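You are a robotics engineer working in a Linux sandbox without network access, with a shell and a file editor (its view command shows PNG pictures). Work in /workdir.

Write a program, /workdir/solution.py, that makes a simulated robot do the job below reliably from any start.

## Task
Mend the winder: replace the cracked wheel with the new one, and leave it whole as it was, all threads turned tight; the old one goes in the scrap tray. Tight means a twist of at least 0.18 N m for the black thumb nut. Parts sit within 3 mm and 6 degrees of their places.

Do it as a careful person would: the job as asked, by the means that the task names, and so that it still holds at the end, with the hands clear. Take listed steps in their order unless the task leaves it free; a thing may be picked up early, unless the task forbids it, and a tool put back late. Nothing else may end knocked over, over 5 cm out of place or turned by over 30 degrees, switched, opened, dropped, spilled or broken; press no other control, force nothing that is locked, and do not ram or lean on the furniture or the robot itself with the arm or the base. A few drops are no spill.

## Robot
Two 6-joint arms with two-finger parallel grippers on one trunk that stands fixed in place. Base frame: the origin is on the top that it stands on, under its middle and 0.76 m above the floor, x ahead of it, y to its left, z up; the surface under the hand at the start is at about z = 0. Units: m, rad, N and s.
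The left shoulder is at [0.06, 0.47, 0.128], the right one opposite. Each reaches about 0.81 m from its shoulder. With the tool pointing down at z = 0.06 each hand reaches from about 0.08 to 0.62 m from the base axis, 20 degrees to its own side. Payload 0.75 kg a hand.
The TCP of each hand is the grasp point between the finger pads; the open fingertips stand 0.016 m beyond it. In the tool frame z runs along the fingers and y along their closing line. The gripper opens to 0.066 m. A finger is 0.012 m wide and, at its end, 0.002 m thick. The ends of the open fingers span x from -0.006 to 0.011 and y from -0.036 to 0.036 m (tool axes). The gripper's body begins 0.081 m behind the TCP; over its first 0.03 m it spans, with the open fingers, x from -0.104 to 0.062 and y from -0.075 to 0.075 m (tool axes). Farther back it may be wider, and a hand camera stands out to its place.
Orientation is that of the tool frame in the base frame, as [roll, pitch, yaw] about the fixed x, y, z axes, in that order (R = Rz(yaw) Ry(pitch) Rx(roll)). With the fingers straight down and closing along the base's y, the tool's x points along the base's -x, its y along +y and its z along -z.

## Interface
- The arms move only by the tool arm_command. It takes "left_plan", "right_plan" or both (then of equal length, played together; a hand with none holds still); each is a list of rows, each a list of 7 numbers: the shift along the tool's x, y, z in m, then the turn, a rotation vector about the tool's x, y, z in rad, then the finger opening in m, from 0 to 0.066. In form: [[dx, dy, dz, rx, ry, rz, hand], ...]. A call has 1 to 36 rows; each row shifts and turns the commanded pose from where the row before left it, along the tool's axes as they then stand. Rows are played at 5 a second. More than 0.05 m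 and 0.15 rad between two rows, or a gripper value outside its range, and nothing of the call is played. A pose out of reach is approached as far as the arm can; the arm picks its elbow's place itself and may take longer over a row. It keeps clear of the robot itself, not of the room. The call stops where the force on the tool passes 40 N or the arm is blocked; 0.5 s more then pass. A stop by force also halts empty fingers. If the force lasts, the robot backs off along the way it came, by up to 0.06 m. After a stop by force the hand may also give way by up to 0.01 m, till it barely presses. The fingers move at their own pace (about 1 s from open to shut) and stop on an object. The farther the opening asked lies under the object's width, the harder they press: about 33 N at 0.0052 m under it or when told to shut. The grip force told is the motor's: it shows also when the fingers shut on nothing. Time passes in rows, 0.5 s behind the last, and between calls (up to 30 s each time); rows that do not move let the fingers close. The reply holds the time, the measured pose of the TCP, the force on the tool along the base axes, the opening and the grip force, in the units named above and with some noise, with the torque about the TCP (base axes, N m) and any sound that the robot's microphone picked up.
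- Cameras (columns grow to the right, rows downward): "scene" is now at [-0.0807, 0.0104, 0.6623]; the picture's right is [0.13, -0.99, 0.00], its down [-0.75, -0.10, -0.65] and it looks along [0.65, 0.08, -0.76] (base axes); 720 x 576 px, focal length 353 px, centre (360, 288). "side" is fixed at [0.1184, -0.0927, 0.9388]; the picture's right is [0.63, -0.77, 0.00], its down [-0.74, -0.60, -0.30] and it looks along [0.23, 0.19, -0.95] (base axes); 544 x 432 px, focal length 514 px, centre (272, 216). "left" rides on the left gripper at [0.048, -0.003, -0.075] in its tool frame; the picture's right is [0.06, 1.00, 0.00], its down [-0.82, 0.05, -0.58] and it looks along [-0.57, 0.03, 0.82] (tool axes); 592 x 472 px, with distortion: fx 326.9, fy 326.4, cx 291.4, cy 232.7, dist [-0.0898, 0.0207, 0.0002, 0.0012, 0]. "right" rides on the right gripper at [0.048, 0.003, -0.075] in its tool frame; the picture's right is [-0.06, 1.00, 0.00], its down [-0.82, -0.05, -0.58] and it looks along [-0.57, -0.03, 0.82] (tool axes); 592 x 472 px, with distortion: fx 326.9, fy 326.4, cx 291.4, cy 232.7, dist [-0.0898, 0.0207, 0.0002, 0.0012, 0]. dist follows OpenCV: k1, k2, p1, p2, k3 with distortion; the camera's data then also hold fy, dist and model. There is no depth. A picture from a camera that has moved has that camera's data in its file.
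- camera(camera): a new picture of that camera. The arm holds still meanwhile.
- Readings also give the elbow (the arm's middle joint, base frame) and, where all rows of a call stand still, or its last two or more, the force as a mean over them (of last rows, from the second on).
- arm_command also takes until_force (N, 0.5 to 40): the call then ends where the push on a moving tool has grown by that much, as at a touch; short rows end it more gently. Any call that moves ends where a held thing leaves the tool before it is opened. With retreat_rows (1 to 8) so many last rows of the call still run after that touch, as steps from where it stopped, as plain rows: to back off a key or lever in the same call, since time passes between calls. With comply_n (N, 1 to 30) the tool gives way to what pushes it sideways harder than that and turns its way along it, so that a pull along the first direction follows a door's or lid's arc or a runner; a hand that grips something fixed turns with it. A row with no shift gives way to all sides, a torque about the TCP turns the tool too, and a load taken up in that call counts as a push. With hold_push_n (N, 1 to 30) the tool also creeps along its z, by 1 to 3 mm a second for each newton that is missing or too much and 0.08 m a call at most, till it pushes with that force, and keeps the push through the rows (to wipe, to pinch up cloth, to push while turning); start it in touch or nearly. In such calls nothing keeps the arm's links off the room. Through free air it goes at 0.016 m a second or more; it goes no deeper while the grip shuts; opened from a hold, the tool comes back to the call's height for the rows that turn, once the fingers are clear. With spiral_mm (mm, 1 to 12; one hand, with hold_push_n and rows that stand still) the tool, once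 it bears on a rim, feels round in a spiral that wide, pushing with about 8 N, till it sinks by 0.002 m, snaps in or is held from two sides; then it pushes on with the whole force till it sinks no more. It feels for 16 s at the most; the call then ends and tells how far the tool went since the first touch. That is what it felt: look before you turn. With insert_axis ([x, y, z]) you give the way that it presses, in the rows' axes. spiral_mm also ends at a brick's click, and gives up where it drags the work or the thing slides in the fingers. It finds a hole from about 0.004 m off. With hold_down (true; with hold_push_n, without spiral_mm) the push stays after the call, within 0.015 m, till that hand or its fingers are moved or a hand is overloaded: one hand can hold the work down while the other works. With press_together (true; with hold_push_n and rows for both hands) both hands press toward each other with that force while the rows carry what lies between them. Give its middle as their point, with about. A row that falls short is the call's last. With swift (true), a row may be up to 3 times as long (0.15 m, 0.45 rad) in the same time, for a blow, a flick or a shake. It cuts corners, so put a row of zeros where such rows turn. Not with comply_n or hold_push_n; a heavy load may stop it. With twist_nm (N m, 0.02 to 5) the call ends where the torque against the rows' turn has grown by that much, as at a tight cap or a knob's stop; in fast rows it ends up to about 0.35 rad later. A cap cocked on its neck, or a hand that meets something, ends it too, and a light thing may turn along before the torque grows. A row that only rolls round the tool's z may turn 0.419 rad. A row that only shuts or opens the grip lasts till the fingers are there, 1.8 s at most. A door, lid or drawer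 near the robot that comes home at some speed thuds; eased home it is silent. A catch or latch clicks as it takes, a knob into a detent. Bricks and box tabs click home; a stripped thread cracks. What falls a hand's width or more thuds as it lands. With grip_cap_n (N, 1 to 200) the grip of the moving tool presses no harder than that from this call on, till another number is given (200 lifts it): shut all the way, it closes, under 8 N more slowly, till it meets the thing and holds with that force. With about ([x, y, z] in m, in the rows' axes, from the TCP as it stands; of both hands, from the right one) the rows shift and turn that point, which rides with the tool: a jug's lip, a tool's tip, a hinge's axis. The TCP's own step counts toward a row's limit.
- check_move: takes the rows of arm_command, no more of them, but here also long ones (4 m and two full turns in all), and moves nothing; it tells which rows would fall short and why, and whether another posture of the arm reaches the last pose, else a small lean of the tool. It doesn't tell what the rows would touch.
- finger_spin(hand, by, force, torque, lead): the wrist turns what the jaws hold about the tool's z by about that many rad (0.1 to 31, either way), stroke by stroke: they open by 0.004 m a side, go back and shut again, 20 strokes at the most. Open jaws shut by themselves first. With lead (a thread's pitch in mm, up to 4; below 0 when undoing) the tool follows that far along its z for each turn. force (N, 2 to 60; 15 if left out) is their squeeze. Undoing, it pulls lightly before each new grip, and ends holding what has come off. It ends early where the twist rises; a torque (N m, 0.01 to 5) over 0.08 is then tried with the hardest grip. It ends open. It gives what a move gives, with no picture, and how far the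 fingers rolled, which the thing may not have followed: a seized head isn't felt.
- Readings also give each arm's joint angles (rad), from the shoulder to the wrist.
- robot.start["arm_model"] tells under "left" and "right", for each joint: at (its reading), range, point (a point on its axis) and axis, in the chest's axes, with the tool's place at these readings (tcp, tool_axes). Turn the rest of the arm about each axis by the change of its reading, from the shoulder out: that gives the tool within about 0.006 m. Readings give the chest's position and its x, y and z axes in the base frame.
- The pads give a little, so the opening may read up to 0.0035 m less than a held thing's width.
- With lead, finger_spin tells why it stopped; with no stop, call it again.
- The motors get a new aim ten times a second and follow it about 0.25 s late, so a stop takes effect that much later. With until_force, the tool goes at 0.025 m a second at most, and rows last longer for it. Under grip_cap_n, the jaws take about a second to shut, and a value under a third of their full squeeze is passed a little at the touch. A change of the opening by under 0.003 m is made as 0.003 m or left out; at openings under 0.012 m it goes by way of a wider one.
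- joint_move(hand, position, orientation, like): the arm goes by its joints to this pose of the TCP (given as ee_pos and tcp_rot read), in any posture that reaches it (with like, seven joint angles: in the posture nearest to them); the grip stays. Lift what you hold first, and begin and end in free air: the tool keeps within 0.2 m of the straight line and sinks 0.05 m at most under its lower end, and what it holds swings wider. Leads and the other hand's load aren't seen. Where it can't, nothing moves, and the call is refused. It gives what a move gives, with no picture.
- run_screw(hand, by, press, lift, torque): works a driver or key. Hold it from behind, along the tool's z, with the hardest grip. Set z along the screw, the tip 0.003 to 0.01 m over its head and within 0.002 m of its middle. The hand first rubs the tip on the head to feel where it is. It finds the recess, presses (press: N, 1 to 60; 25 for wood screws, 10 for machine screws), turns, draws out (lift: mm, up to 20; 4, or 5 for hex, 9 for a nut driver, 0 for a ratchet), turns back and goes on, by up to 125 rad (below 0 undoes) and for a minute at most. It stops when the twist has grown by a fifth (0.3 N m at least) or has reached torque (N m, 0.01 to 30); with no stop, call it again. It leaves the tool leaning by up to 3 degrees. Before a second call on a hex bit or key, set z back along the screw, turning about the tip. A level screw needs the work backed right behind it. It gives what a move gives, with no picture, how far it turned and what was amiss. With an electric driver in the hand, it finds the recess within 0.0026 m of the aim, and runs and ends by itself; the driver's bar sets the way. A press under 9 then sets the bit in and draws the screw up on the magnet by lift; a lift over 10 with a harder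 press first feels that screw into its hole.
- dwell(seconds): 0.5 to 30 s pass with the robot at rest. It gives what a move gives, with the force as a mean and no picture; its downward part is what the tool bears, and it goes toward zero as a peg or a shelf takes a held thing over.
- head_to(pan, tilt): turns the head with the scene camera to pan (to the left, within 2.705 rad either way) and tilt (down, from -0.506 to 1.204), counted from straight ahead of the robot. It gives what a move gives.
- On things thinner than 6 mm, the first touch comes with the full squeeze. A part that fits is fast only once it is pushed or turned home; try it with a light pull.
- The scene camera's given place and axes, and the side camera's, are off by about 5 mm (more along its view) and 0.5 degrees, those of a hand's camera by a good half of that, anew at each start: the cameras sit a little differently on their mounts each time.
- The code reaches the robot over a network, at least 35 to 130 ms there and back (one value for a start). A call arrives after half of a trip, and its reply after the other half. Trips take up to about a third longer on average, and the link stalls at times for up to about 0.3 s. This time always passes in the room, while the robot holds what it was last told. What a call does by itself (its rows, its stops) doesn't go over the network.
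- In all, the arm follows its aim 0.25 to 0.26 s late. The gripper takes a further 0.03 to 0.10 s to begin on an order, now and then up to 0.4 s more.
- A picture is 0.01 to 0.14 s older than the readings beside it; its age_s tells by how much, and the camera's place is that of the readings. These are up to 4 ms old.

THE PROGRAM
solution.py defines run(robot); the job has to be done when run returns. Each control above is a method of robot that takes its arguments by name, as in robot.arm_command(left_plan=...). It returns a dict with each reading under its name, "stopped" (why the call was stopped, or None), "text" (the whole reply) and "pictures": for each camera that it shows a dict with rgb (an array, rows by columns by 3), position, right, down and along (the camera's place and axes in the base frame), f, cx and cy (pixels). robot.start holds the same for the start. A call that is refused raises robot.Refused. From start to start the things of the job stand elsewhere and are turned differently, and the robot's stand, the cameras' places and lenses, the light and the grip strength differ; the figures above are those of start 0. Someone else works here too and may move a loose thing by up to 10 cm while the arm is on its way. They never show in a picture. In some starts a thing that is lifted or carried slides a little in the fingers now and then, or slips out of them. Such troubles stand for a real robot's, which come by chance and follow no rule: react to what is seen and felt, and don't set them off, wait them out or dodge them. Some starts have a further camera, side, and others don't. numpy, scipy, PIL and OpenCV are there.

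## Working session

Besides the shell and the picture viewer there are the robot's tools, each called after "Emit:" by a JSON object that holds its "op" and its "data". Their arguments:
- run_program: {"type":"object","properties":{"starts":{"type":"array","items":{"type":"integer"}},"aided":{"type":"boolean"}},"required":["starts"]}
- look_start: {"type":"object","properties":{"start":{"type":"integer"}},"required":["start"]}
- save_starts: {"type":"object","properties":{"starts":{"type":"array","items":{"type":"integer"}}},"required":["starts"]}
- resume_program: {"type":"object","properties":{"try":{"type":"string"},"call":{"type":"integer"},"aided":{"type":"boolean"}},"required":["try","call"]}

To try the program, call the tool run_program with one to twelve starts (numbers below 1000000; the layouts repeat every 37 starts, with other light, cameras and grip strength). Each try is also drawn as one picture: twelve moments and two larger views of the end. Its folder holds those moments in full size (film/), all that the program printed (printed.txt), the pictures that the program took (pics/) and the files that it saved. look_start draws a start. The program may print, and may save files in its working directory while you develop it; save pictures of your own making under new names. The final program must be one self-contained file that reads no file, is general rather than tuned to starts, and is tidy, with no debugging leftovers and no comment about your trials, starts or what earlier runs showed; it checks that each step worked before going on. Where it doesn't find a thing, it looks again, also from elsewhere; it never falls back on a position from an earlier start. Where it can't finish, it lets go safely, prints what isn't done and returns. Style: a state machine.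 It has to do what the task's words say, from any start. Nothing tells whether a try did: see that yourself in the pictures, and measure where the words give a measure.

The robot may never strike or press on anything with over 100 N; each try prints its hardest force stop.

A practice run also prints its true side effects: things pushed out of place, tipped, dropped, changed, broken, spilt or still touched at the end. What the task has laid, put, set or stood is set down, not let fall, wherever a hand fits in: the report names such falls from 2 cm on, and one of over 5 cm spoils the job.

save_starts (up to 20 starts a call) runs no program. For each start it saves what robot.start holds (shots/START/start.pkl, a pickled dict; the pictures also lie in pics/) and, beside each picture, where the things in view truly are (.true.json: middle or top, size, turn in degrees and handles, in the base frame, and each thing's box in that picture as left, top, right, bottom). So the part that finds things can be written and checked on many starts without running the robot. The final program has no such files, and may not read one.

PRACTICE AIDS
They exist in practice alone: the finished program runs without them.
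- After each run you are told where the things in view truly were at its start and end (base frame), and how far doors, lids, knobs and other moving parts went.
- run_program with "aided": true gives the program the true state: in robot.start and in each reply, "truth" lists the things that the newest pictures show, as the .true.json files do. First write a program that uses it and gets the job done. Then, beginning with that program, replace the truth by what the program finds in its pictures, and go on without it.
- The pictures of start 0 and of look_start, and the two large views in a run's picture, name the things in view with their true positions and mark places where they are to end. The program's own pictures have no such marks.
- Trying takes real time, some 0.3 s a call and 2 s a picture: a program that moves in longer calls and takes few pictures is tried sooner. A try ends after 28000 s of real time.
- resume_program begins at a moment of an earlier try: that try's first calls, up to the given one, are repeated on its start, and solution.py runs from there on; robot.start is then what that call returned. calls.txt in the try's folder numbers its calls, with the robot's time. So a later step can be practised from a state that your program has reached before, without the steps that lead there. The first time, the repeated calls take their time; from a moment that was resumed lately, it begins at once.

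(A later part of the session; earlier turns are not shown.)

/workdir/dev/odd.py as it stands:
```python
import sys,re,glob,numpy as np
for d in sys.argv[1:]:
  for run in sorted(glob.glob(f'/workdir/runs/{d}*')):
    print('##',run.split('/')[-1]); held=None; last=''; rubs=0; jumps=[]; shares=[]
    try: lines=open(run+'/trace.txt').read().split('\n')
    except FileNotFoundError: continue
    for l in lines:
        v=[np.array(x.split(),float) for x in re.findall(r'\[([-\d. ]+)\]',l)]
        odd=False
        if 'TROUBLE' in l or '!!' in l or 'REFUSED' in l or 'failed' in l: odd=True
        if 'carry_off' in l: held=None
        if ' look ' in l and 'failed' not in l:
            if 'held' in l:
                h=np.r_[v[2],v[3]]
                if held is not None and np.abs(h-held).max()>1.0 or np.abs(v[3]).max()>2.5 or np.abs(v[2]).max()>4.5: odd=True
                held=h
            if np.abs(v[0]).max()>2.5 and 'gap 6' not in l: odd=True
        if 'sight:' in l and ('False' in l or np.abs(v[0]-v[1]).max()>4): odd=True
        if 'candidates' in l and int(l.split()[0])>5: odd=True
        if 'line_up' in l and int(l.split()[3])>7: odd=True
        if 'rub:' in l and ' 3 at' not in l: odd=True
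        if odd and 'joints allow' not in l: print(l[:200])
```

Emit:
{"op": "run_program", "data": {"starts": [14,15,16,17,18,19,20,21,23,24]}}

```text
start 14: the program ran to its end; ended at 915 s after 604 calls; force stops 0; side effects: none; picture: runs/019_start14/film.png
truly, at the start (base frame, m): crank wheel middle [0.315, 0.061, 0.047], turned -90.0 degrees; winder spindle middle [0.315, -0.033, 0.046], turned -90.0 degrees; teal bobbin middle [0.315, -0.033, 0.056], turned -90.0 degrees; teal cotton reel middle [0.315, -0.088, 0.046], turned -90.0 degrees; new wheel middle [0.295, -0.185, 0.022], turned -90.0 degrees; steel bridge middle [0.315, 0.0, 0.056], turned -90.0 degrees; black thumb nut middle [0.274, 0.0, 0.067], turned -90.0 degrees; black thumb nut middle [0.356, 0.0, 0.067], turned -90.0 degrees; cracked wheel middle [0.315, 0.0, 0.039], turned -90.0 degrees; scrap tray top [0.32, 0.195, 0.013], turned -90.0 degrees; scrap tray middle [0.32, 0.195, 0.02], turned -90.0 degrees; bobbin winder middle [0.315, 0.0, 0.042], turned -90.0 degrees; beige work board middle [0.34, 0.0, 0.012], turned -90.0 degrees; crumpled tissue middle [0.618, 0.271, 0.008], its own corners [[0.61, 0.295, 0.0], [0.6, 0.259, 0.0], [0.625, 0.251, 0.0], [0.641, 0.287, 0.0]], 56% lying open; wrist strap middle [0.276, -0.43, 0.002]; charging cable plug middle [0.325, -0.448, 0.003], turned -54.0 degrees
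truly, at the end (base frame, m): crank wheel middle [0.315, 0.062, 0.047], turned -90.0 degrees; winder spindle middle [0.314, -0.031, 0.046], turned -90.0 degrees; teal bobbin middle [0.315, -0.031, 0.056], turned -90.0 degrees; teal cotton reel middle [0.314, -0.087, 0.046], turned -90.0 degrees; new wheel middle [0.314, 0.001, 0.039], turned 67.0 degrees; steel bridge middle [0.314, 0.002, 0.056], turned -90.0 degrees; black thumb nut middle [0.274, 0.002, 0.067], turned 34.0 degrees; black thumb nut middle [0.356, 0.001, 0.067], turned 180.0 degrees; cracked wheel middle [0.317, 0.195, 0.026], turned 0.0 degrees; scrap tray top [0.32, 0.195, 0.013], turned -90.0 degrees; wrist strap middle [0.276, -0.43, 0.002]; charging cable plug middle [0.325, -0.448, 0.003], turned -54.0 degrees; scrap tray middle [0.32, 0.195, 0.02], turned -90.0 degrees; power bank middle [0.361, -0.515, 0.012], turned -101.0 degrees; handwritten list middle [0.394, 0.477, 0.0], its own corners [[0.267, 0.492, 0.0], [0.338, 0.362, 0.0], [0.522, 0.463, 0.0], [0.451, 0.592, 0.0]], 100% lying open; charging cable middle [0.465, -0.509, 0.014]
truly, parts that move: blue door tag turns from -35 (shut) to 35 (open) degrees: -0 at the start, -0 to -0 on the way, -0 at the end
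The far nut is tight, at about 0.33 N m.
The near nut is tight, at about 0.31 N m.
The winder is mended and the cracked wheel lies in the scrap tray.

start 15: the program ran to its end; ended at 956 s after 645 calls; force stops 0; side effects: none; picture: runs/019_start15/film.png
truly, at the start (base frame, m): crank wheel middle [0.315, 0.061, 0.047], turned -90.0 degrees; winder spindle middle [0.315, -0.033, 0.046], turned -90.0 degrees; teal bobbin middle [0.315, -0.033, 0.056], turned -90.0 degrees; teal cotton reel middle [0.315, -0.088, 0.046], turned -90.0 degrees; new wheel middle [0.295, -0.185, 0.022], turned -90.0 degrees; steel bridge middle [0.315, 0.0, 0.056], turned -90.0 degrees; black thumb nut middle [0.274, 0.0, 0.067], turned -90.0 degrees; black thumb nut middle [0.356, 0.0, 0.067], turned -90.0 degrees; cracked wheel middle [0.315, 0.0, 0.039], turned -90.0 degrees; scrap tray top [0.32, 0.195, 0.013], turned -90.0 degrees; scrap tray middle [0.32, 0.195, 0.02], turned -90.0 degrees; bobbin winder middle [0.315, 0.0, 0.042], turned -90.0 degrees; beige work board middle [0.34, 0.0, 0.012], turned -90.0 degrees; leaflet middle [0.662, -0.064, 0.133], turned -82.0 degrees; crumpled tissue middle [0.618, 0.271, 0.008], its own corners [[0.61, 0.295, 0.0], [0.6, 0.259, 0.0], [0.626, 0.251, 0.0], [0.641, 0.287, 0.0]], 56% lying open; wrist strap middle [0.276, -0.43, 0.002]
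truly, at the end (base frame, m): crank wheel middle [0.314, 0.064, 0.047], turned -90.0 degrees; winder spindle middle [0.315, -0.03, 0.046], turned -90.0 degrees; teal bobbin middle [0.315, -0.03, 0.056], turned -90.0 degrees; teal cotton reel middle [0.315, -0.085, 0.046], turned -90.0 degrees; new wheel middle [0.315, 0.003, 0.039], turned 67.0 degrees; steel bridge middle [0.315, 0.004, 0.056], turned -90.0 degrees; black thumb nut middle [0.274, 0.003, 0.067], turned 73.0 degrees; black thumb nut middle [0.356, 0.003, 0.067], turned 135.0 degrees; cracked wheel middle [0.312, 0.201, 0.026], turned 1.0 degrees; scrap tray top [0.319, 0.196, 0.013], turned -90.0 degrees; wrist strap middle [0.276, -0.43, 0.002]; charging cable plug middle [0.325, -0.448, 0.003], turned -54.0 degrees; scrap tray middle [0.319, 0.196, 0.02], turned -90.0 degrees; power bank middle [0.361, -0.515, 0.012], turned -101.0 degrees; handwritten list middle [0.394, 0.477, 0.0], its own corners [[0.267, 0.491, 0.0], [0.338, 0.362, 0.0], [0.522, 0.462, 0.0], [0.451, 0.592, 0.0]], 100% lying open; charging cable middle [0.465, -0.509, 0.014]
truly, parts that move: blue door tag turns from -35 (shut) to 35 (open) degrees: -0 at the start, -0 to -0 on the way, -0 at the end
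The far nut is tight, at about 0.25 N m.
The near nut is tight, at about 0.33 N m.
The winder is mended and the cracked wheel lies in the scrap tray.

start 16: the program ran to its end; ended at 865 s after 590 calls; force stops 0; side effects: none; picture: runs/019_start16/film.png
truly, at the start (base frame, m): crank wheel middle [0.315, 0.061, 0.047], turned -90.0 degrees; winder spindle middle [0.315, -0.033, 0.046], turned -90.0 degrees; teal bobbin middle [0.315, -0.033, 0.056], turned -90.0 degrees; teal cotton reel middle [0.315, -0.088, 0.046], turned -90.0 degrees; new wheel middle [0.295, -0.185, 0.022], turned -90.0 degrees; steel bridge middle [0.315, 0.0, 0.056], turned -90.0 degrees; black thumb nut middle [0.274, 0.0, 0.067], turned -90.0 degrees; black thumb nut middle [0.356, 0.0, 0.067], turned -90.0 degrees; cracked wheel middle [0.315, 0.0, 0.039], turned -90.0 degrees; scrap tray top [0.32, 0.195, 0.013], turned -90.0 degrees; scrap tray middle [0.32, 0.195, 0.02], turned -90.0 degrees; bobbin winder middle [0.315, 0.0, 0.042], turned -90.0 degrees; beige work board middle [0.34, 0.0, 0.012], turned -90.0 degrees; leaflet middle [0.632, -0.062, 0.133], turned -99.0 degrees; crumpled tissue middle [0.618, 0.271, 0.008], its own corners [[0.61, 0.295, 0.0], [0.6, 0.259, 0.0], [0.626, 0.251, 0.0], [0.641, 0.287, 0.0]], 56% lying open; wrist strap middle [0.276, -0.43, 0.002]
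truly, at the end (base frame, m): crank wheel middle [0.316, 0.061, 0.047], turned -90.0 degrees; winder spindle middle [0.316, -0.033, 0.046], turned -90.0 degrees; teal bobbin middle [0.316, -0.033, 0.056], turned -90.0 degrees; teal cotton reel middle [0.316, -0.088, 0.046], turned -90.0 degrees; new wheel middle [0.316, 0.0, 0.039], turned 68.0 degrees; steel bridge middle [0.316, 0.001, 0.056], turned -90.0 degrees; black thumb nut middle [0.275, 0.0, 0.067], turned 47.0 degrees; black thumb nut middle [0.357, 0.0, 0.067], turned 168.0 degrees; cracked wheel middle [0.312, 0.199, 0.026], turned 0.0 degrees; scrap tray top [0.321, 0.195, 0.013], turned -90.0 degrees; wrist strap middle [0.276, -0.43, 0.002]; charging cable plug middle [0.325, -0.448, 0.003], turned -54.0 degrees; scrap tray middle [0.321, 0.195, 0.02], turned -90.0 degrees; power bank middle [0.361, -0.515, 0.012], turned -101.0 degrees; handwritten list middle [0.394, 0.477, 0.0], its own corners [[0.267, 0.491, 0.0], [0.338, 0.362, 0.0], [0.522, 0.462, 0.0], [0.451, 0.592, 0.0]], 100% lying open; charging cable middle [0.465, -0.509, 0.014]
truly, parts that move: blue door tag turns from -35 (shut) to 35 (open) degrees: -0 at the start, -0 to -0 on the way, -0 at the end
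The far nut is tight, at about 0.28 N m.
The near nut is tight, at about 0.36 N m.
The winder is mended and the cracked wheel lies in the scrap tray.

start 17: the program ran to its end; ended at 1004 s after 648 calls; force stops 0; side effects: none; picture: runs/019_start17/film.png
truly, at the start (base frame, m): crank wheel middle [0.315, 0.061, 0.047], turned -90.0 degrees; winder spindle middle [0.315, -0.033, 0.046], turned -90.0 degrees; teal bobbin middle [0.315, -0.033, 0.056], turned -90.0 degrees; teal cotton reel middle [0.315, -0.088, 0.046], turned -90.0 degrees; new wheel middle [0.295, -0.185, 0.022], turned -90.0 degrees; steel bridge middle [0.315, 0.0, 0.056], turned -90.0 degrees; black thumb nut middle [0.274, 0.0, 0.067], turned -90.0 degrees; black thumb nut middle [0.356, 0.0, 0.067], turned -90.0 degrees; cracked wheel middle [0.315, 0.0, 0.039], turned -90.0 degrees; scrap tray top [0.32, 0.195, 0.013], turned -90.0 degrees; bobbin winder middle [0.315, 0.0, 0.042], turned -90.0 degrees; beige work board middle [0.34, 0.0, 0.012], turned -90.0 degrees; scrap tray middle [0.32, 0.195, 0.02], turned -90.0 degrees; leaflet middle [0.622, -0.098, 0.133], turned -91.0 degrees; wrist strap middle [0.276, -0.43, 0.002]; charging cable plug middle [0.325, -0.448, 0.003], turned -54.0 degrees
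truly, at the end (base frame, m): crank wheel middle [0.314, 0.064, 0.047], turned -91.0 degrees; winder spindle middle [0.313, -0.029, 0.046], turned -91.0 degrees; teal bobbin middle [0.313, -0.029, 0.056], turned -91.0 degrees; teal cotton reel middle [0.312, -0.085, 0.046], turned -91.0 degrees; new wheel middle [0.314, 0.004, 0.039], turned 67.0 degrees; steel bridge middle [0.313, 0.004, 0.056], turned -90.0 degrees; black thumb nut middle [0.272, 0.004, 0.067], turned 63.0 degrees; black thumb nut middle [0.354, 0.003, 0.067], turned -156.0 degrees; cracked wheel middle [0.314, 0.198, 0.026], turned 0.0 degrees; scrap tray top [0.32, 0.196, 0.013], turned -90.0 degrees; wrist strap middle [0.276, -0.43, 0.002]; charging cable plug middle [0.325, -0.448, 0.003], turned -54.0 degrees; scrap tray middle [0.32, 0.196, 0.02], turned -90.0 degrees; power bank middle [0.361, -0.515, 0.012], turned -101.0 degrees; handwritten list middle [0.394, 0.477, 0.0], its own corners [[0.267, 0.491, 0.0], [0.338, 0.362, 0.0], [0.522, 0.462, 0.0], [0.451, 0.592, 0.0]], 100% lying open; charging cable middle [0.465, -0.509, 0.014]
truly, parts that move: blue door tag turns from -35 (shut) to 35 (open) degrees: -0 at the start, -0 to -0 on the way, -0 at the end
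The far nut is tight, at about 0.41 N m.
The near nut is tight, at about 0.37 N m.
The winder is mended and the cracked wheel lies in the scrap tray.

start 18: the program ran to its end; ended at 932 s after 622 calls; force stops 0; side effects: none; picture: runs/019_start18/film.png
truly, at the start (base frame, m): crank wheel middle [0.315, 0.061, 0.047], turned -90.0 degrees; winder spindle middle [0.315, -0.033, 0.046], turned -90.0 degrees; teal bobbin middle [0.315, -0.033, 0.056], turned -90.0 degrees; teal cotton reel middle [0.315, -0.088, 0.046], turned -90.0 degrees; new wheel middle [0.295, -0.185, 0.022], turned -90.0 degrees; steel bridge middle [0.315, 0.0, 0.056], turned -90.0 degrees; black thumb nut middle [0.274, 0.0, 0.067], turned -90.0 degrees; black thumb nut middle [0.356, 0.0, 0.067], turned -90.0 degrees; cracked wheel middle [0.315, 0.0, 0.039], turned -90.0 degrees; scrap tray top [0.32, 0.195, 0.013], turned -90.0 degrees; scrap tray middle [0.32, 0.195, 0.02], turned -90.0 degrees; bobbin winder middle [0.315, 0.0, 0.042], turned -90.0 degrees; beige work board middle [0.34, 0.0, 0.012], turned -90.0 degrees; leaflet middle [0.6, -0.037, 0.133], turned -91.0 degrees; crumpled tissue middle [0.618, 0.271, 0.008], its own corners [[0.61, 0.295, 0.0], [0.6, 0.259, 0.0], [0.626, 0.251, 0.0], [0.641, 0.287, 0.0]], 56% lying open; wrist strap middle [0.276, -0.43, 0.002]
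truly, at the end (base frame, m): crank wheel middle [0.316, 0.06, 0.047], turned -90.0 degrees; winder spindle middle [0.316, -0.033, 0.046], turned -90.0 degrees; teal bobbin middle [0.316, -0.033, 0.056], turned -90.0 degrees; teal cotton reel middle [0.315, -0.089, 0.046], turned -90.0 degrees; new wheel middle [0.316, 0.0, 0.039], turned 68.0 degrees; steel bridge middle [0.316, -0.001, 0.056], turned -90.0 degrees; black thumb nut middle [0.275, 0.0, 0.067], turned 1.0 degrees; black thumb nut middle [0.357, -0.001, 0.067], turned -158.0 degrees; cracked wheel middle [0.312, 0.199, 0.026], turned 0.0 degrees; scrap tray top [0.32, 0.195, 0.013], turned -90.0 degrees; wrist strap middle [0.276, -0.43, 0.002]; charging cable plug middle [0.325, -0.448, 0.003], turned -54.0 degrees; scrap tray middle [0.32, 0.195, 0.02], turned -90.0 degrees; power bank middle [0.361, -0.515, 0.012], turned -101.0 degrees; handwritten list middle [0.394, 0.477, 0.0], its own corners [[0.267, 0.491, 0.0], [0.338, 0.362, 0.0], [0.522, 0.462, 0.0], [0.451, 0.592, 0.0]], 100% lying open; charging cable middle [0.465, -0.509, 0.014]
truly, parts that move: blue door tag turns from -35 (shut) to 35 (open) degrees: -0 at the start, -0 to -0 on the way, -0 at the end
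Setback in undo_nuts: the fingers do not get down round the far nut.
The far nut is tight, at about 0.29 N m.
The near nut is tight, at about 0.31 N m.
The winder is mended and the cracked wheel lies in the scrap tray.

start 19: the program ran to its end; ended at 925 s after 607 calls; force stops 0; side effects: none; picture: runs/019_start19/film.png
truly, at the start (base frame, m): crank wheel middle [0.315, 0.061, 0.047], turned -90.0 degrees; winder spindle middle [0.315, -0.033, 0.046], turned -90.0 degrees; teal bobbin middle [0.315, -0.033, 0.056], turned -90.0 degrees; teal cotton reel middle [0.315, -0.088, 0.046], turned -90.0 degrees; new wheel middle [0.295, -0.185, 0.022], turned -90.0 degrees; steel bridge middle [0.315, 0.0, 0.056], turned -90.0 degrees; black thumb nut middle [0.274, 0.0, 0.067], turned -90.0 degrees; black thumb nut middle [0.356, 0.0, 0.067], turned -90.0 degrees; cracked wheel middle [0.315, 0.0, 0.039], turned -90.0 degrees; scrap tray top [0.32, 0.195, 0.013], turned -90.0 degrees; scrap tray middle [0.32, 0.195, 0.02], turned -90.0 degrees; sewing thread middle [0.263, -0.217, 0.0]; bobbin winder middle [0.315, 0.0, 0.042], turned -90.0 degrees; beige work board middle [0.34, 0.0, 0.012], turned -90.0 degrees; leaflet middle [0.616, -0.036, 0.133], turned -94.0 degrees; wrist strap middle [0.276, -0.43, 0.002]
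truly, at the end (base frame, m): crank wheel middle [0.316, 0.06, 0.047], turned -90.0 degrees; winder spindle middle [0.316, -0.034, 0.046], turned -90.0 degrees; teal bobbin middle [0.316, -0.034, 0.056], turned -90.0 degrees; teal cotton reel middle [0.315, -0.089, 0.046], turned -90.0 degrees; new wheel middle [0.316, -0.001, 0.039], turned 67.0 degrees; steel bridge middle [0.315, 0.0, 0.056], turned -90.0 degrees; black thumb nut middle [0.275, -0.001, 0.067], turned 74.0 degrees; black thumb nut middle [0.357, -0.001, 0.067], turned -147.0 degrees; cracked wheel middle [0.316, 0.194, 0.026], turned 0.0 degrees; scrap tray top [0.32, 0.195, 0.013], turned -90.0 degrees; wrist strap middle [0.276, -0.43, 0.002]; charging cable plug middle [0.325, -0.448, 0.003], turned -54.0 degrees; sewing thread middle [0.263, -0.217, 0.0]; scrap tray middle [0.32, 0.195, 0.02], turned -90.0 degrees; power bank middle [0.361, -0.515, 0.012], turned -101.0 degrees; handwritten list middle [0.394, 0.477, 0.0], its own corners [[0.267, 0.491, 0.0], [0.338, 0.362, 0.0], [0.522, 0.462, 0.0], [0.451, 0.592, 0.0]], 100% lying open
truly, parts that move: blue door tag turns from -35 (shut) to 35 (open) degrees: -0 at the start, -0 to -0 on the way, -0 at the end
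The far nut is tight, at about 0.32 N m.
The near nut is tight, at about 0.30 N m.
The winder is mended and the cracked wheel lies in the scrap tray.

start 20: the program ran to its end; ended at 977 s after 631 calls; force stops 0; side effects: none; picture: runs/019_start20/film.png
truly, at the start (base frame, m): crank wheel middle [0.315, 0.061, 0.047], turned -90.0 degrees; winder spindle middle [0.315, -0.033, 0.046], turned -90.0 degrees; teal bobbin middle [0.315, -0.033, 0.056], turned -90.0 degrees; teal cotton reel middle [0.315, -0.088, 0.046], turned -90.0 degrees; new wheel middle [0.295, -0.185, 0.022], turned -90.0 degrees; steel bridge middle [0.315, 0.0, 0.056], turned -90.0 degrees; black thumb nut middle [0.274, 0.0, 0.067], turned -90.0 degrees; black thumb nut middle [0.356, 0.0, 0.067], turned -90.0 degrees; cracked wheel middle [0.315, 0.0, 0.039], turned -90.0 degrees; scrap tray top [0.32, 0.195, 0.013], turned -90.0 degrees; scrap tray middle [0.32, 0.195, 0.02], turned -90.0 degrees; bobbin winder middle [0.315, 0.0, 0.042], turned -90.0 degrees; beige work board middle [0.34, 0.0, 0.012], turned -90.0 degrees; leaflet middle [0.657, -0.079, 0.133], turned -83.0 degrees; wrist strap middle [0.276, -0.43, 0.002]; crumpled tissue middle [0.618, 0.271, 0.008], its own corners [[0.61, 0.295, 0.0], [0.6, 0.259, 0.0], [0.626, 0.251, 0.0], [0.641, 0.287, 0.0]], 56% lying open
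truly, at the end (base frame, m): crank wheel middle [0.315, 0.06, 0.047], turned -90.0 degrees; winder spindle middle [0.315, -0.033, 0.046], turned -90.0 degrees; teal bobbin middle [0.315, -0.033, 0.056], turned -90.0 degrees; teal cotton reel middle [0.315, -0.089, 0.046], turned -90.0 degrees; new wheel middle [0.315, -0.001, 0.039], turned 67.0 degrees; steel bridge middle [0.315, -0.001, 0.056], turned -90.0 degrees; black thumb nut middle [0.274, -0.001, 0.067], turned 22.0 degrees; black thumb nut middle [0.356, -0.001, 0.067], turned -149.0 degrees; cracked wheel middle [0.314, 0.198, 0.026], turned 0.0 degrees; scrap tray top [0.32, 0.195, 0.013], turned -90.0 degrees; wrist strap middle [0.276, -0.43, 0.002]; charging cable plug middle [0.325, -0.448, 0.003], turned -54.0 degrees; scrap tray middle [0.32, 0.195, 0.02], turned -90.0 degrees; power bank middle [0.361, -0.515, 0.012], turned -101.0 degrees; handwritten list middle [0.394, 0.477, 0.0], its own corners [[0.267, 0.491, 0.0], [0.338, 0.362, 0.0], [0.522, 0.462, 0.0], [0.451, 0.592, 0.0]], 100% lying open; charging cable middle [0.465, -0.509, 0.014]
truly, parts that move: blue door tag turns from -35 (shut) to 35 (open) degrees: -0 at the start, -0 to -0 on the way, -0 at the end
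Setback in undo_nuts: the fingers hang too low to turn the nut.
The far nut is tight, at about 0.34 N m.
The near nut is tight, at about 0.29 N m.
The winder is mended and the cracked wheel lies in the scrap tray.

start 21: the program ran to its end; ended at 1049 s after 681 calls; force stops 0; side effects: none; picture: runs/019_start21/film.png
truly, at the start (base frame, m): crank wheel middle [0.315, 0.061, 0.047], turned -90.0 degrees; winder spindle middle [0.315, -0.033, 0.046], turned -90.0 degrees; teal bobbin middle [0.315, -0.033, 0.056], turned -90.0 degrees; teal cotton reel middle [0.315, -0.088, 0.046], turned -90.0 degrees; new wheel middle [0.295, -0.185, 0.022], turned -90.0 degrees; steel bridge middle [0.315, 0.0, 0.056], turned -90.0 degrees; black thumb nut middle [0.274, 0.0, 0.067], turned -90.0 degrees; black thumb nut middle [0.356, 0.0, 0.067], turned -90.0 degrees; cracked wheel middle [0.315, 0.0, 0.039], turned -90.0 degrees; scrap tray top [0.32, 0.195, 0.013], turned -90.0 degrees; scrap tray middle [0.32, 0.195, 0.02], turned -90.0 degrees; bobbin winder middle [0.315, 0.0, 0.042], turned -90.0 degrees; beige work board middle [0.34, 0.0, 0.012], turned -90.0 degrees; leaflet middle [0.642, -0.106, 0.133], turned -95.0 degrees; wrist strap middle [0.276, -0.43, 0.002]; crumpled tissue middle [0.618, 0.271, 0.008], its own corners [[0.61, 0.295, 0.0], [0.6, 0.259, 0.0], [0.626, 0.251, 0.0], [0.641, 0.287, 0.0]], 56% lying open
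truly, at the end (base frame, m): crank wheel middle [0.314, 0.062, 0.047], turned -90.0 degrees; winder spindle middle [0.315, -0.032, 0.046], turned -90.0 degrees; teal bobbin middle [0.315, -0.032, 0.056], turned -90.0 degrees; teal cotton reel middle [0.315, -0.087, 0.046], turned -90.0 degrees; new wheel middle [0.315, 0.001, 0.039], turned 67.0 degrees; steel bridge middle [0.315, 0.001, 0.056], turned -90.0 degrees; black thumb nut middle [0.274, 0.001, 0.067], turned 44.0 degrees; black thumb nut middle [0.356, 0.001, 0.067], turned 146.0 degrees; cracked wheel middle [0.311, 0.198, 0.026], turned 1.0 degrees; scrap tray top [0.32, 0.195, 0.013], turned -90.0 degrees; wrist strap middle [0.276, -0.43, 0.002]; charging cable plug middle [0.325, -0.448, 0.003], turned -54.0 degrees; scrap tray middle [0.32, 0.195, 0.02], turned -90.0 degrees; power bank middle [0.361, -0.515, 0.012], turned -101.0 degrees; handwritten list middle [0.394, 0.477, 0.0], its own corners [[0.267, 0.491, 0.0], [0.338, 0.362, 0.0], [0.522, 0.462, 0.0], [0.451, 0.592, 0.0]], 100% lying open; charging cable middle [0.465, -0.509, 0.014]
truly, parts that move: blue door tag turns from -35 (shut) to 35 (open) degrees: -0 at the start, -0 to -0 on the way, -0 at the end
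The far nut is tight, at about 0.49 N m.
The near nut is tight, at about 0.25 N m.
The winder is mended and the cracked wheel lies in the scrap tray.

start 23: the program ran to its end; ended at 1030 s after 674 calls; force stops 0; side effects: none; picture: runs/019_start23/film.png
truly, at the start (base frame, m): crank wheel middle [0.315, 0.111, 0.047], turned -90.0 degrees; winder spindle middle [0.315, 0.017, 0.046], turned -90.0 degrees; teal bobbin middle [0.315, 0.017, 0.056], turned -90.0 degrees; teal cotton reel middle [0.315, -0.038, 0.046], turned -90.0 degrees; new wheel middle [0.295, -0.135, 0.022], turned -90.0 degrees; steel bridge middle [0.315, 0.05, 0.056], turned -90.0 degrees; black thumb nut middle [0.274, 0.05, 0.067], turned -90.0 degrees; black thumb nut middle [0.356, 0.05, 0.067], turned -90.0 degrees; cracked wheel middle [0.315, 0.05, 0.039], turned -90.0 degrees; scrap tray top [0.32, 0.245, 0.013], turned -90.0 degrees; scrap tray middle [0.32, 0.245, 0.02], turned -90.0 degrees; bobbin winder middle [0.315, 0.05, 0.042], turned -90.0 degrees; beige work board middle [0.34, 0.05, 0.012], turned -90.0 degrees; sewing thread middle [0.264, -0.166, 0.0]; leaflet middle [0.607, 0.035, 0.133], turned -89.0 degrees; bottle cap middle [0.659, 0.405, 0.185], turned -78.0 degrees
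truly, at the end (base frame, m): crank wheel middle [0.316, 0.109, 0.047], turned -90.0 degrees; winder spindle middle [0.316, 0.016, 0.046], turned -90.0 degrees; teal bobbin middle [0.316, 0.016, 0.056], turned -90.0 degrees; teal cotton reel middle [0.316, -0.04, 0.046], turned -90.0 degrees; new wheel middle [0.317, 0.048, 0.039], turned -45.0 degrees; steel bridge middle [0.317, 0.049, 0.056], turned -90.0 degrees; black thumb nut middle [0.275, 0.048, 0.067], turned 33.0 degrees; black thumb nut middle [0.357, 0.048, 0.067], turned 151.0 degrees; cracked wheel middle [0.312, 0.247, 0.026], turned 0.0 degrees; scrap tray top [0.321, 0.245, 0.013], turned -90.0 degrees; wrist strap middle [0.276, -0.38, 0.002]; charging cable plug middle [0.325, -0.398, 0.003], turned -54.0 degrees; scrap tray middle [0.321, 0.245, 0.02], turned -90.0 degrees; power bank middle [0.361, -0.465, 0.012], turned -101.0 degrees; sewing thread middle [0.264, -0.166, 0.0]; handwritten list middle [0.394, 0.527, 0.0], its own corners [[0.267, 0.541, 0.0], [0.338, 0.412, 0.0], [0.522, 0.512, 0.0], [0.451, 0.642, 0.0]], 100% lying open
The far nut is tight, at about 0.31 N m.
The near nut is tight, at about 0.34 N m.
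The winder is mended and the cracked wheel lies in the scrap tray.

start 24: the program ran to its end; ended at 533 s after 261 calls; force stops 0; side effects: none; picture: runs/019_start24/film.png
truly, at the start (base frame, m): crank wheel middle [0.265, 0.111, 0.047], turned -90.0 degrees; winder spindle middle [0.265, 0.017, 0.046], turned -90.0 degrees; teal bobbin middle [0.265, 0.017, 0.056], turned -90.0 degrees; teal cotton reel middle [0.265, -0.038, 0.046], turned -90.0 degrees; new wheel middle [0.245, -0.135, 0.022], turned -90.0 degrees; steel bridge middle [0.265, 0.05, 0.056], turned -90.0 degrees; black thumb nut middle [0.224, 0.05, 0.067], turned -90.0 degrees; black thumb nut middle [0.306, 0.05, 0.067], turned -90.0 degrees; cracked wheel middle [0.265, 0.05, 0.039], turned -90.0 degrees; scrap tray top [0.27, 0.245, 0.013], turned -90.0 degrees; scrap tray middle [0.27, 0.245, 0.02], turned -90.0 degrees; bobbin winder middle [0.265, 0.05, 0.042], turned -90.0 degrees; beige work board middle [0.29, 0.05, 0.012], turned -90.0 degrees; leaflet middle [0.611, -0.056, 0.133], turned -87.0 degrees; crumpled tissue middle [0.568, 0.321, 0.008], its own corners [[0.56, 0.345, 0.0], [0.55, 0.309, 0.0], [0.576, 0.301, 0.0], [0.591, 0.337, 0.0]], 56% lying open; bottle cap middle [0.609, 0.405, 0.185], turned -78.0 degrees
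truly, at the end (base frame, m): crank wheel middle [0.265, 0.111, 0.047], turned -90.0 degrees; winder spindle middle [0.265, 0.018, 0.046], turned -90.0 degrees; teal bobbin middle [0.265, 0.018, 0.056], turned -90.0 degrees; teal cotton reel middle [0.265, -0.038, 0.046], turned -90.0 degrees; new wheel middle [0.265, 0.051, 0.039], turned 67.0 degrees; steel bridge middle [0.366, 0.175, 0.013], turned -179.0 degrees; black thumb nut middle [0.179, 0.11, 0.016], turned 50.0 degrees; black thumb nut middle [0.184, 0.181, 0.016], turned -19.0 degrees; cracked wheel middle [0.265, 0.249, 0.026], turned 1.0 degrees; scrap tray top [0.27, 0.245, 0.013], turned -90.0 degrees; scrap tray middle [0.27, 0.245, 0.02], turned -90.0 degrees; beige work board middle [0.29, 0.05, 0.012], turned -90.0 degrees; bobbin winder middle [0.265, 0.05, 0.042], turned -90.0 degrees; wrist strap middle [0.226, -0.38, 0.002]; charging cable plug middle [0.275, -0.398, 0.003], turned -54.0 degrees; power bank middle [0.311, -0.465, 0.012], turned -101.0 degrees
Setback in fit_bridge: the fingers do not get down round the bridge.
Setback in fit_bridge: the fingers do not get down round the bridge.
Setback in fit_bridge: the fingers do not get down round the bridge.
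Giving up.
```

```bash
cd /workdir; ls; ls src dev; wc -l src/*.py; python3 dev/odd.py 019 | head -60
```

```text
dev
pics
runs
shots
solution.py
src
start0
dev:
a.png
an1.py
an2.py
an3.py
an4.py
an5.py
an6.py
b.png
ba.py
calls.py
common.py
e1.py
e10.py
e11.py
e2.py
e3.py
e4.py
e5.py
e6.py
e7.py
e8.py
e9.py
fake.py
fing.py
fits.pkl
grid.py
lib0.py
look0.py
m1.png
mk.sh
mk1.sh
mont.py
odd.py
par.json
rises.py
rp.py
src_v1
t1.py
t2.py
t3.py
t4.py
t5.py
t6.py
tab.py
tail0.py
tail1.py
vis.py

src:
a_geom.py
b_model.py
c_vision.py
d_arm.py
e_job.py
   69 src/a_geom.py
   81 src/b_model.py
  263 src/c_vision.py
  329 src/d_arm.py
  614 src/e_job.py
 1356 total
## 019_start14
 213   432  look 0.37/51 0.99/133 0.00/0 jump [0. 0. 0.] tip [ -19.2 -191.   101.7] yaw -1.57 tilt 0.6 gap 16.6 held [1.  0.2 9.2] [0.1 0.4 0. ]
 216   439   look 0.96/131 0.99/135 0.94/198 jump [-0.  -0.4 -1.6] tip [  1.    1.2 103. ] yaw 1.17 tilt 0.4 gap 16.6 held [1.2 0.3 8.9] [0.  0.4 0. ]
 220   444   look 0.96/132 0.99/136 0.93/197 jump [ 0.2 -0.1 -0.3] tip [ 0.7  2.2 89.1] yaw 1.18 tilt 0.2 gap 16.6 held [1.2 0.3 8.9] [-0.   0.4  0. ]
## 019_start15
  27    57   line_up: 14 calls miss [ 1.5 -0.8] h 13.9
  63   134  line_up: 8 calls miss [ 0.6 -0.5] h -2.6
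 186   372 sight: scrap tray True 0.96/127 [  6.5 194.1   7.6]/-0.01 from [  2. 196.   9.]/-0.00
## 019_start16
 214   425   look 0.69/175 0.69/174 0.94/311 jump [-0.2  0.3  1.1] tip [-3.2 -0.5 91.6] yaw 3.14 tilt 0.8 gap 19.3 held [1.3 0.  0.1] [-0.4 -0.4  0.1]
## 019_start17
 113   240  line_up: 8 calls miss [-0.1 -0.5] h 2.8
 146   311  look 1.00/67 1.00/66 0.00/0 jump [0. 0. 0.] tip [ 81.9 121.3  26.9] yaw 0.78 tilt 1.8 gap 25.0 held [-4.6 -0.   2.4] [-0.2 -1.6 -0. ]
 230   456  look 0.79/115 jump [ 2.3  3.  -0.4] tip [-82.7  45.3  87.6] yaw 1.57 tilt 0.5 gap 27.7
 282   550  line_up: 13 calls miss [-1.1  0.1] h 3.7
## 019_start18
  20    39   TROUBLE in approach the fingers do not get down round the far nut
 168   343  look 0.72/197 0.72/195 0.62/71 0.69/83 0.69/83 0.69/83 0.31/36 jump [-0.6  1.4 -0.6] tip [-88.6  31.5  20.4] yaw -1.57 tilt 0.2 gap 19.2 held [ 1.  -0.1 -0.9] [ 0.2 -0.8  0.1]
 186   372 sight: scrap tray True 1.00/128 [  6.9 194.5   7.4]/-0.00 from [  2. 196.   9.]/-0.00
## 019_start19
  79   167  look 1.00/59 1.00/58 0.00/0 jump [0. 0. 0.] tip [ 84.2 119.3  23.4] yaw 0.78 tilt 0.9 gap 24.8 held [-3.5  0.2  2. ] [-0.9 -0.3 -0. ]
 424   709  sight: near nut True 0.83/48 [-87.2 129.    9.1]/2.36 from [-82.3 128.7   9.1]/2.36
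## 019_start20
  24    52   line_up: 11 calls miss [-0.8 -0.1] h 16.9
 100   214  TROUBLE in unscrew the fingers hang too low to turn the nut
## 019_start21
 161   336  look 0.78/214 0.77/209 0.70/72 0.70/73 0.80/76 0.70/73 0.54/56 jump [-0.3  0.7 -0.3] tip [-89.   32.7  20.8] yaw -1.58 tilt 1.2 gap 19.2 held [-1.5 -0.1  0.4] [ 0.8 -0.3 -0.2]
 391   673  line_up: 9 calls miss [-0.6 -0.4] h 3.6
 473   777  line_up: 15 calls miss [ 1.7 -7.1] h 15.5
 509   843  line_up: 10 calls miss [ 1.5 -0.7] h -1.6
## 019_start23
  21    44   line_up: 8 calls miss [-0.1 -0.5] h 15.5
  65   141  line_up: 11 calls miss [-1.  -0.4] h -0.4
 118   247  line_up: 11 calls miss [-0.1 -0. ] h -2.5
 241   495  line_up: 8 calls miss [-0.1  0.5] h 12.8
 594   945  line_up: 14 calls miss [-1.2  5.4] h 1.4
## 019_start24
 129   285  look 1.00/62 1.00/62 1.00/32 jump [0.2 0.1 0. ] tip [-85.7  57.5  27.4] yaw 2.75 tilt 1.0 gap 24.7 held [-2.2  0.1  3.4] [-0.  -0.8 -0. ]
 149   322  look 0.70/189 0.77/206 0.88/35 jump [ 0.2 -1.8  0.4] tip [103.4 118.5  23.1] yaw -1.57 tilt 0.2 gap 19.4 held [-2.   0.3  1.3] [ 0.4 -0.6  0.4]
 154   329  sight: bridge False 0.53/137 [101.1 120.7   6.2]/-1.57 from [101.1 120.7   6.2]/-1.57
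 154   329  candidates: bridge ['[101.1 122.7   9. ]/-1.57', '[101.1 182.7   9. ]/-1.57', '[99.1 62.7  9. ]/-1.66']
 184   385  sight: new wheel True 1.00/158 [ -17.7 -185.6    8.9]/-1.57 from [ -22. -186.    9.]/-1.57
 213   440  sight: bridge False 0.54/151 [102.6 123.5   7.4]/-1.56 from [102.6 123.5   7.4]/-1.56
 213   440  candidates: bridge ['[102.6 121.5   9. ]/-1.57', '[102.6 181.5   9. ]/-1.57', '[98.6 61.5  9. ]/-1.66']
 215   442  sight: bridge True 0.81/217 [101.9 119.4   3.5]/-1.57 from [102.3 121.2   7.9]/-1.57
 217   446  TROUBLE in approach the fingers do not get down round the bridge
 235   484  TROUBLE in approach the fingers do not get down round the bridge
 247   513  sight: bridge False 0.53/100 [102.  118.9   2.5]/-1.57 from [102.  118.9   2.5]/-1.57
 247   513  candidates: bridge ['[102.  124.9   9. ]/-1.57', '[102.  184.9   9. ]/-1.57', '[84.  68.9  9. ]/-2.09']
 261   533  TROUBLE in approach the fingers do not get down round the bridge
```

```bash
cd /workdir; cat src/a_geom.py src/b_model.py
```

```text
"""Replace the cracked wheel of the bobbin winder.

Lengths are millimetres. Places are kept in the winder's frame: the origin lies on the table
under the wheel's axle, x runs along the bridge, y toward the crank wheel and z up.
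"""
import math

import cv2
import numpy as np
from numpy.linalg import inv, norm
from scipy.spatial.transform import Rotation


class Trouble(Exception):
    """A step did not work."""


# ---------------------------------------------------------------- poses

def pose(shift=(0, 0, 0), turn=(0, 0, 0)):
    T = np.eye(4)
    T[:3, :3] = cv2.Rodrigues(np.array(turn, float))[0]
    T[:3, 3] = shift
    return T


def turn_of(T):
    return Rotation.from_matrix(T[:3, :3]).as_rotvec()


def log(T):
    return np.r_[T[:3, 3], turn_of(T)]


def apply(T, points):
    return np.asarray(points, float) @ T[:3, :3].T + T[:3, 3]


def level(x, y, z, yaw=0.0):
    return pose((x, y, z), (0, 0, yaw))


def raised(T, by):
    return level(0, 0, by) @ T


def yaw_of(T):
    return math.atan2(-T[0, 1], T[1, 1])


def tilt_of(T):
    return math.acos(min(1.0, abs(T[2, 2])))


def wrap(angle, period=2 * math.pi):
    return (angle + period / 2) % period - period / 2


def nearest_rotation(columns):
    U, _, V = np.linalg.svd(np.array(columns, float).T)
    return U @ V


def spread(*sigmas):
    return np.diag(np.hstack(sigmas).astype(float) ** 2)


DOWN = np.diag([-1.0, 1.0, -1.0, 1.0])


# ---------------------------------------------------------------- shapes

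COLOURS = dict(green=(39, 74, 47), beige=(88, 86, 69), cream=(114, 115, 101), steel=(72, 78, 84),
               brass=(80, 58, 12), teal=(17, 78, 84), white=(140, 146, 146), black=(27, 29, 31),
               brown=(52, 38, 30), blue=(15, 36, 76), red=(92, 25, 18), wood=(78, 60, 40),
               table=(75, 66, 52))


class Solid:
    """An upright prism: a rectangle of half sides `half`, rounded out by r."""

    def __init__(self, colour, at, z, r, half=(0, 0), bevel=0.0, foot=0.0, traced=True):
        self.name, self.colour, self.traced = colour, COLOURS[colour], traced
        self.at, self.z, self.r, self.half = at, z, r, half
        angle = (np.arange(64) + 0.5) * math.pi / 32
        ring = np.c_[np.cos(angle), np.sin(angle)]
        rings = ((z[0], r - foot), (z[0] + foot, r), (z[1] - bevel, r), (z[1], r - bevel))
        self.points = np.vstack([np.c_[at + np.sign(ring) * half + radius * ring, np.full(64, h)]
                                 for h, radius in rings])

    def depth(self, origin, rays):
        """Where each ray first meets the solid (inf where it misses)."""
        slices = np.linspace(self.z[1], self.z[0], 2 + int((self.z[1] - self.z[0]) / 2.5))
        t = (slices[:, None] - origin[2]) / rays[:, 2]
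        x, y = (np.maximum(np.abs(origin[i] + t * rays[:, i] - self.at[i]) - self.half[i], 0)
                for i in (0, 1))
        return np.where((x * x + y * y < self.r ** 2) & (t > 0), t, np.inf).min(0)

    def distance(self, points):
        """How far each point lies beside the solid (inf for points above it)."""
        out = np.abs(points[..., :2] - self.at) - self.half
        beside = norm(np.maximum(out, 0), axis=-1) + np.minimum(out.max(-1), 0) - self.r
        return np.where(points[..., 2] < self.z[1], beside, np.inf)


O = (0, 0)
BOARD_Z = 9.0
STUD_X, STUD_TOP, AXLE_TOP = 41.0, 73.0, 59.0
BOARD = [Solid('beige', O, (0, BOARD_Z), 8, (116, 246), traced=False),
         *[Solid('wood', (90, y), (BOARD_Z, 23), 1, (18, 3), traced=False) for y in (-30, 30)],
         Solid('table', O, (-1, 0), 2000, traced=False)]
WINDER = [
    Solid('green', O, (13, 23.2), 19.2, (35.8, 90.8), bevel=3),
    Solid('cream', (0, 60.9), (24.7, 37.8), 40, bevel=1.2, foot=1.2),
    Solid('brown', (2, 91), (37, 67), 8, traced=False),
    Solid('brass', (0, -32.9), (26, 39.5), 12, bevel=1, traced=False),
    Solid('brass', (0, -32.9), (39, 50), 6, traced=False),
    Solid('teal', (0, -32.9), (50, 60.5), 10, traced=False),
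    Solid('steel', (0, -32.9), (61, 62), 10.15),
    Solid('teal', (0, -88), (26, 64), 12.4, traced=False),
    Solid('white', (0, -88), (64.2, 65.75), 12.45),
    Solid('teal', (0, -88), (65.75, 65.85), 11),
    Solid('white', (0, -88), (65.85, 65.95), 4.9),
    *[Solid('green', (x, 0), (23, 52), 7, traced=False) for x in (-STUD_X, STUD_X)],
    *[Solid('steel', (x, 0), (52, STUD_TOP), 3, traced=False) for x in (-STUD_X, STUD_X)],
    Solid('brass', O, (23, 26), 7, traced=False),
    Solid('steel', O, (26, AXLE_TOP), 3, traced=False)]
NUT = [Solid('black', O, (4.2, 14.2), 13.47, bevel=0.8)]
BRIDGE = [Solid('steel', O, (0, 7.8), 9.9, (43.3, 0), bevel=0.5),
          *[Solid('black', (x, 0), (7.8, 7.9), 4) for x in (-STUD_X, 0, STUD_X)]]
TRAY = [Solid('blue', O, (0, 22), 8, (47, 42))]


def wheel(colour):
    return [Solid(colour, O, (0, 11), 20, bevel=2, foot=2), Solid('white', O, (11, 25), 9, bevel=0.5),
            Solid('black', O, (25, 25.1), 3.1)]


# One finger's outline toward the hand camera, in the tool frame, from the pad's plane outward.
FINGER = np.array([(19, 28, -39), (13.3, 14.9, -10), (7.94, 2.55, 17.3), (7.94, 0, 17.3),
                   (-1.82, 0, 17.3), (-10.7, 2.2, -10), (-20, 4.5, -39)])
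TIP = 16.5

TIPS = (0, 0, TIP)


def finger_hull(gap):
    """Points on both fingers in the tool frame."""
    return np.array([(x, side * (gap / 2 + out), TIP - h) for h in range(0, 80, 4) for side in (-1, 1)
                     for x in np.linspace(-2 - 0.33 * h, 8 + 0.2 * h, 3) for out in (0, 2.55 + 0.45 * h)])
```

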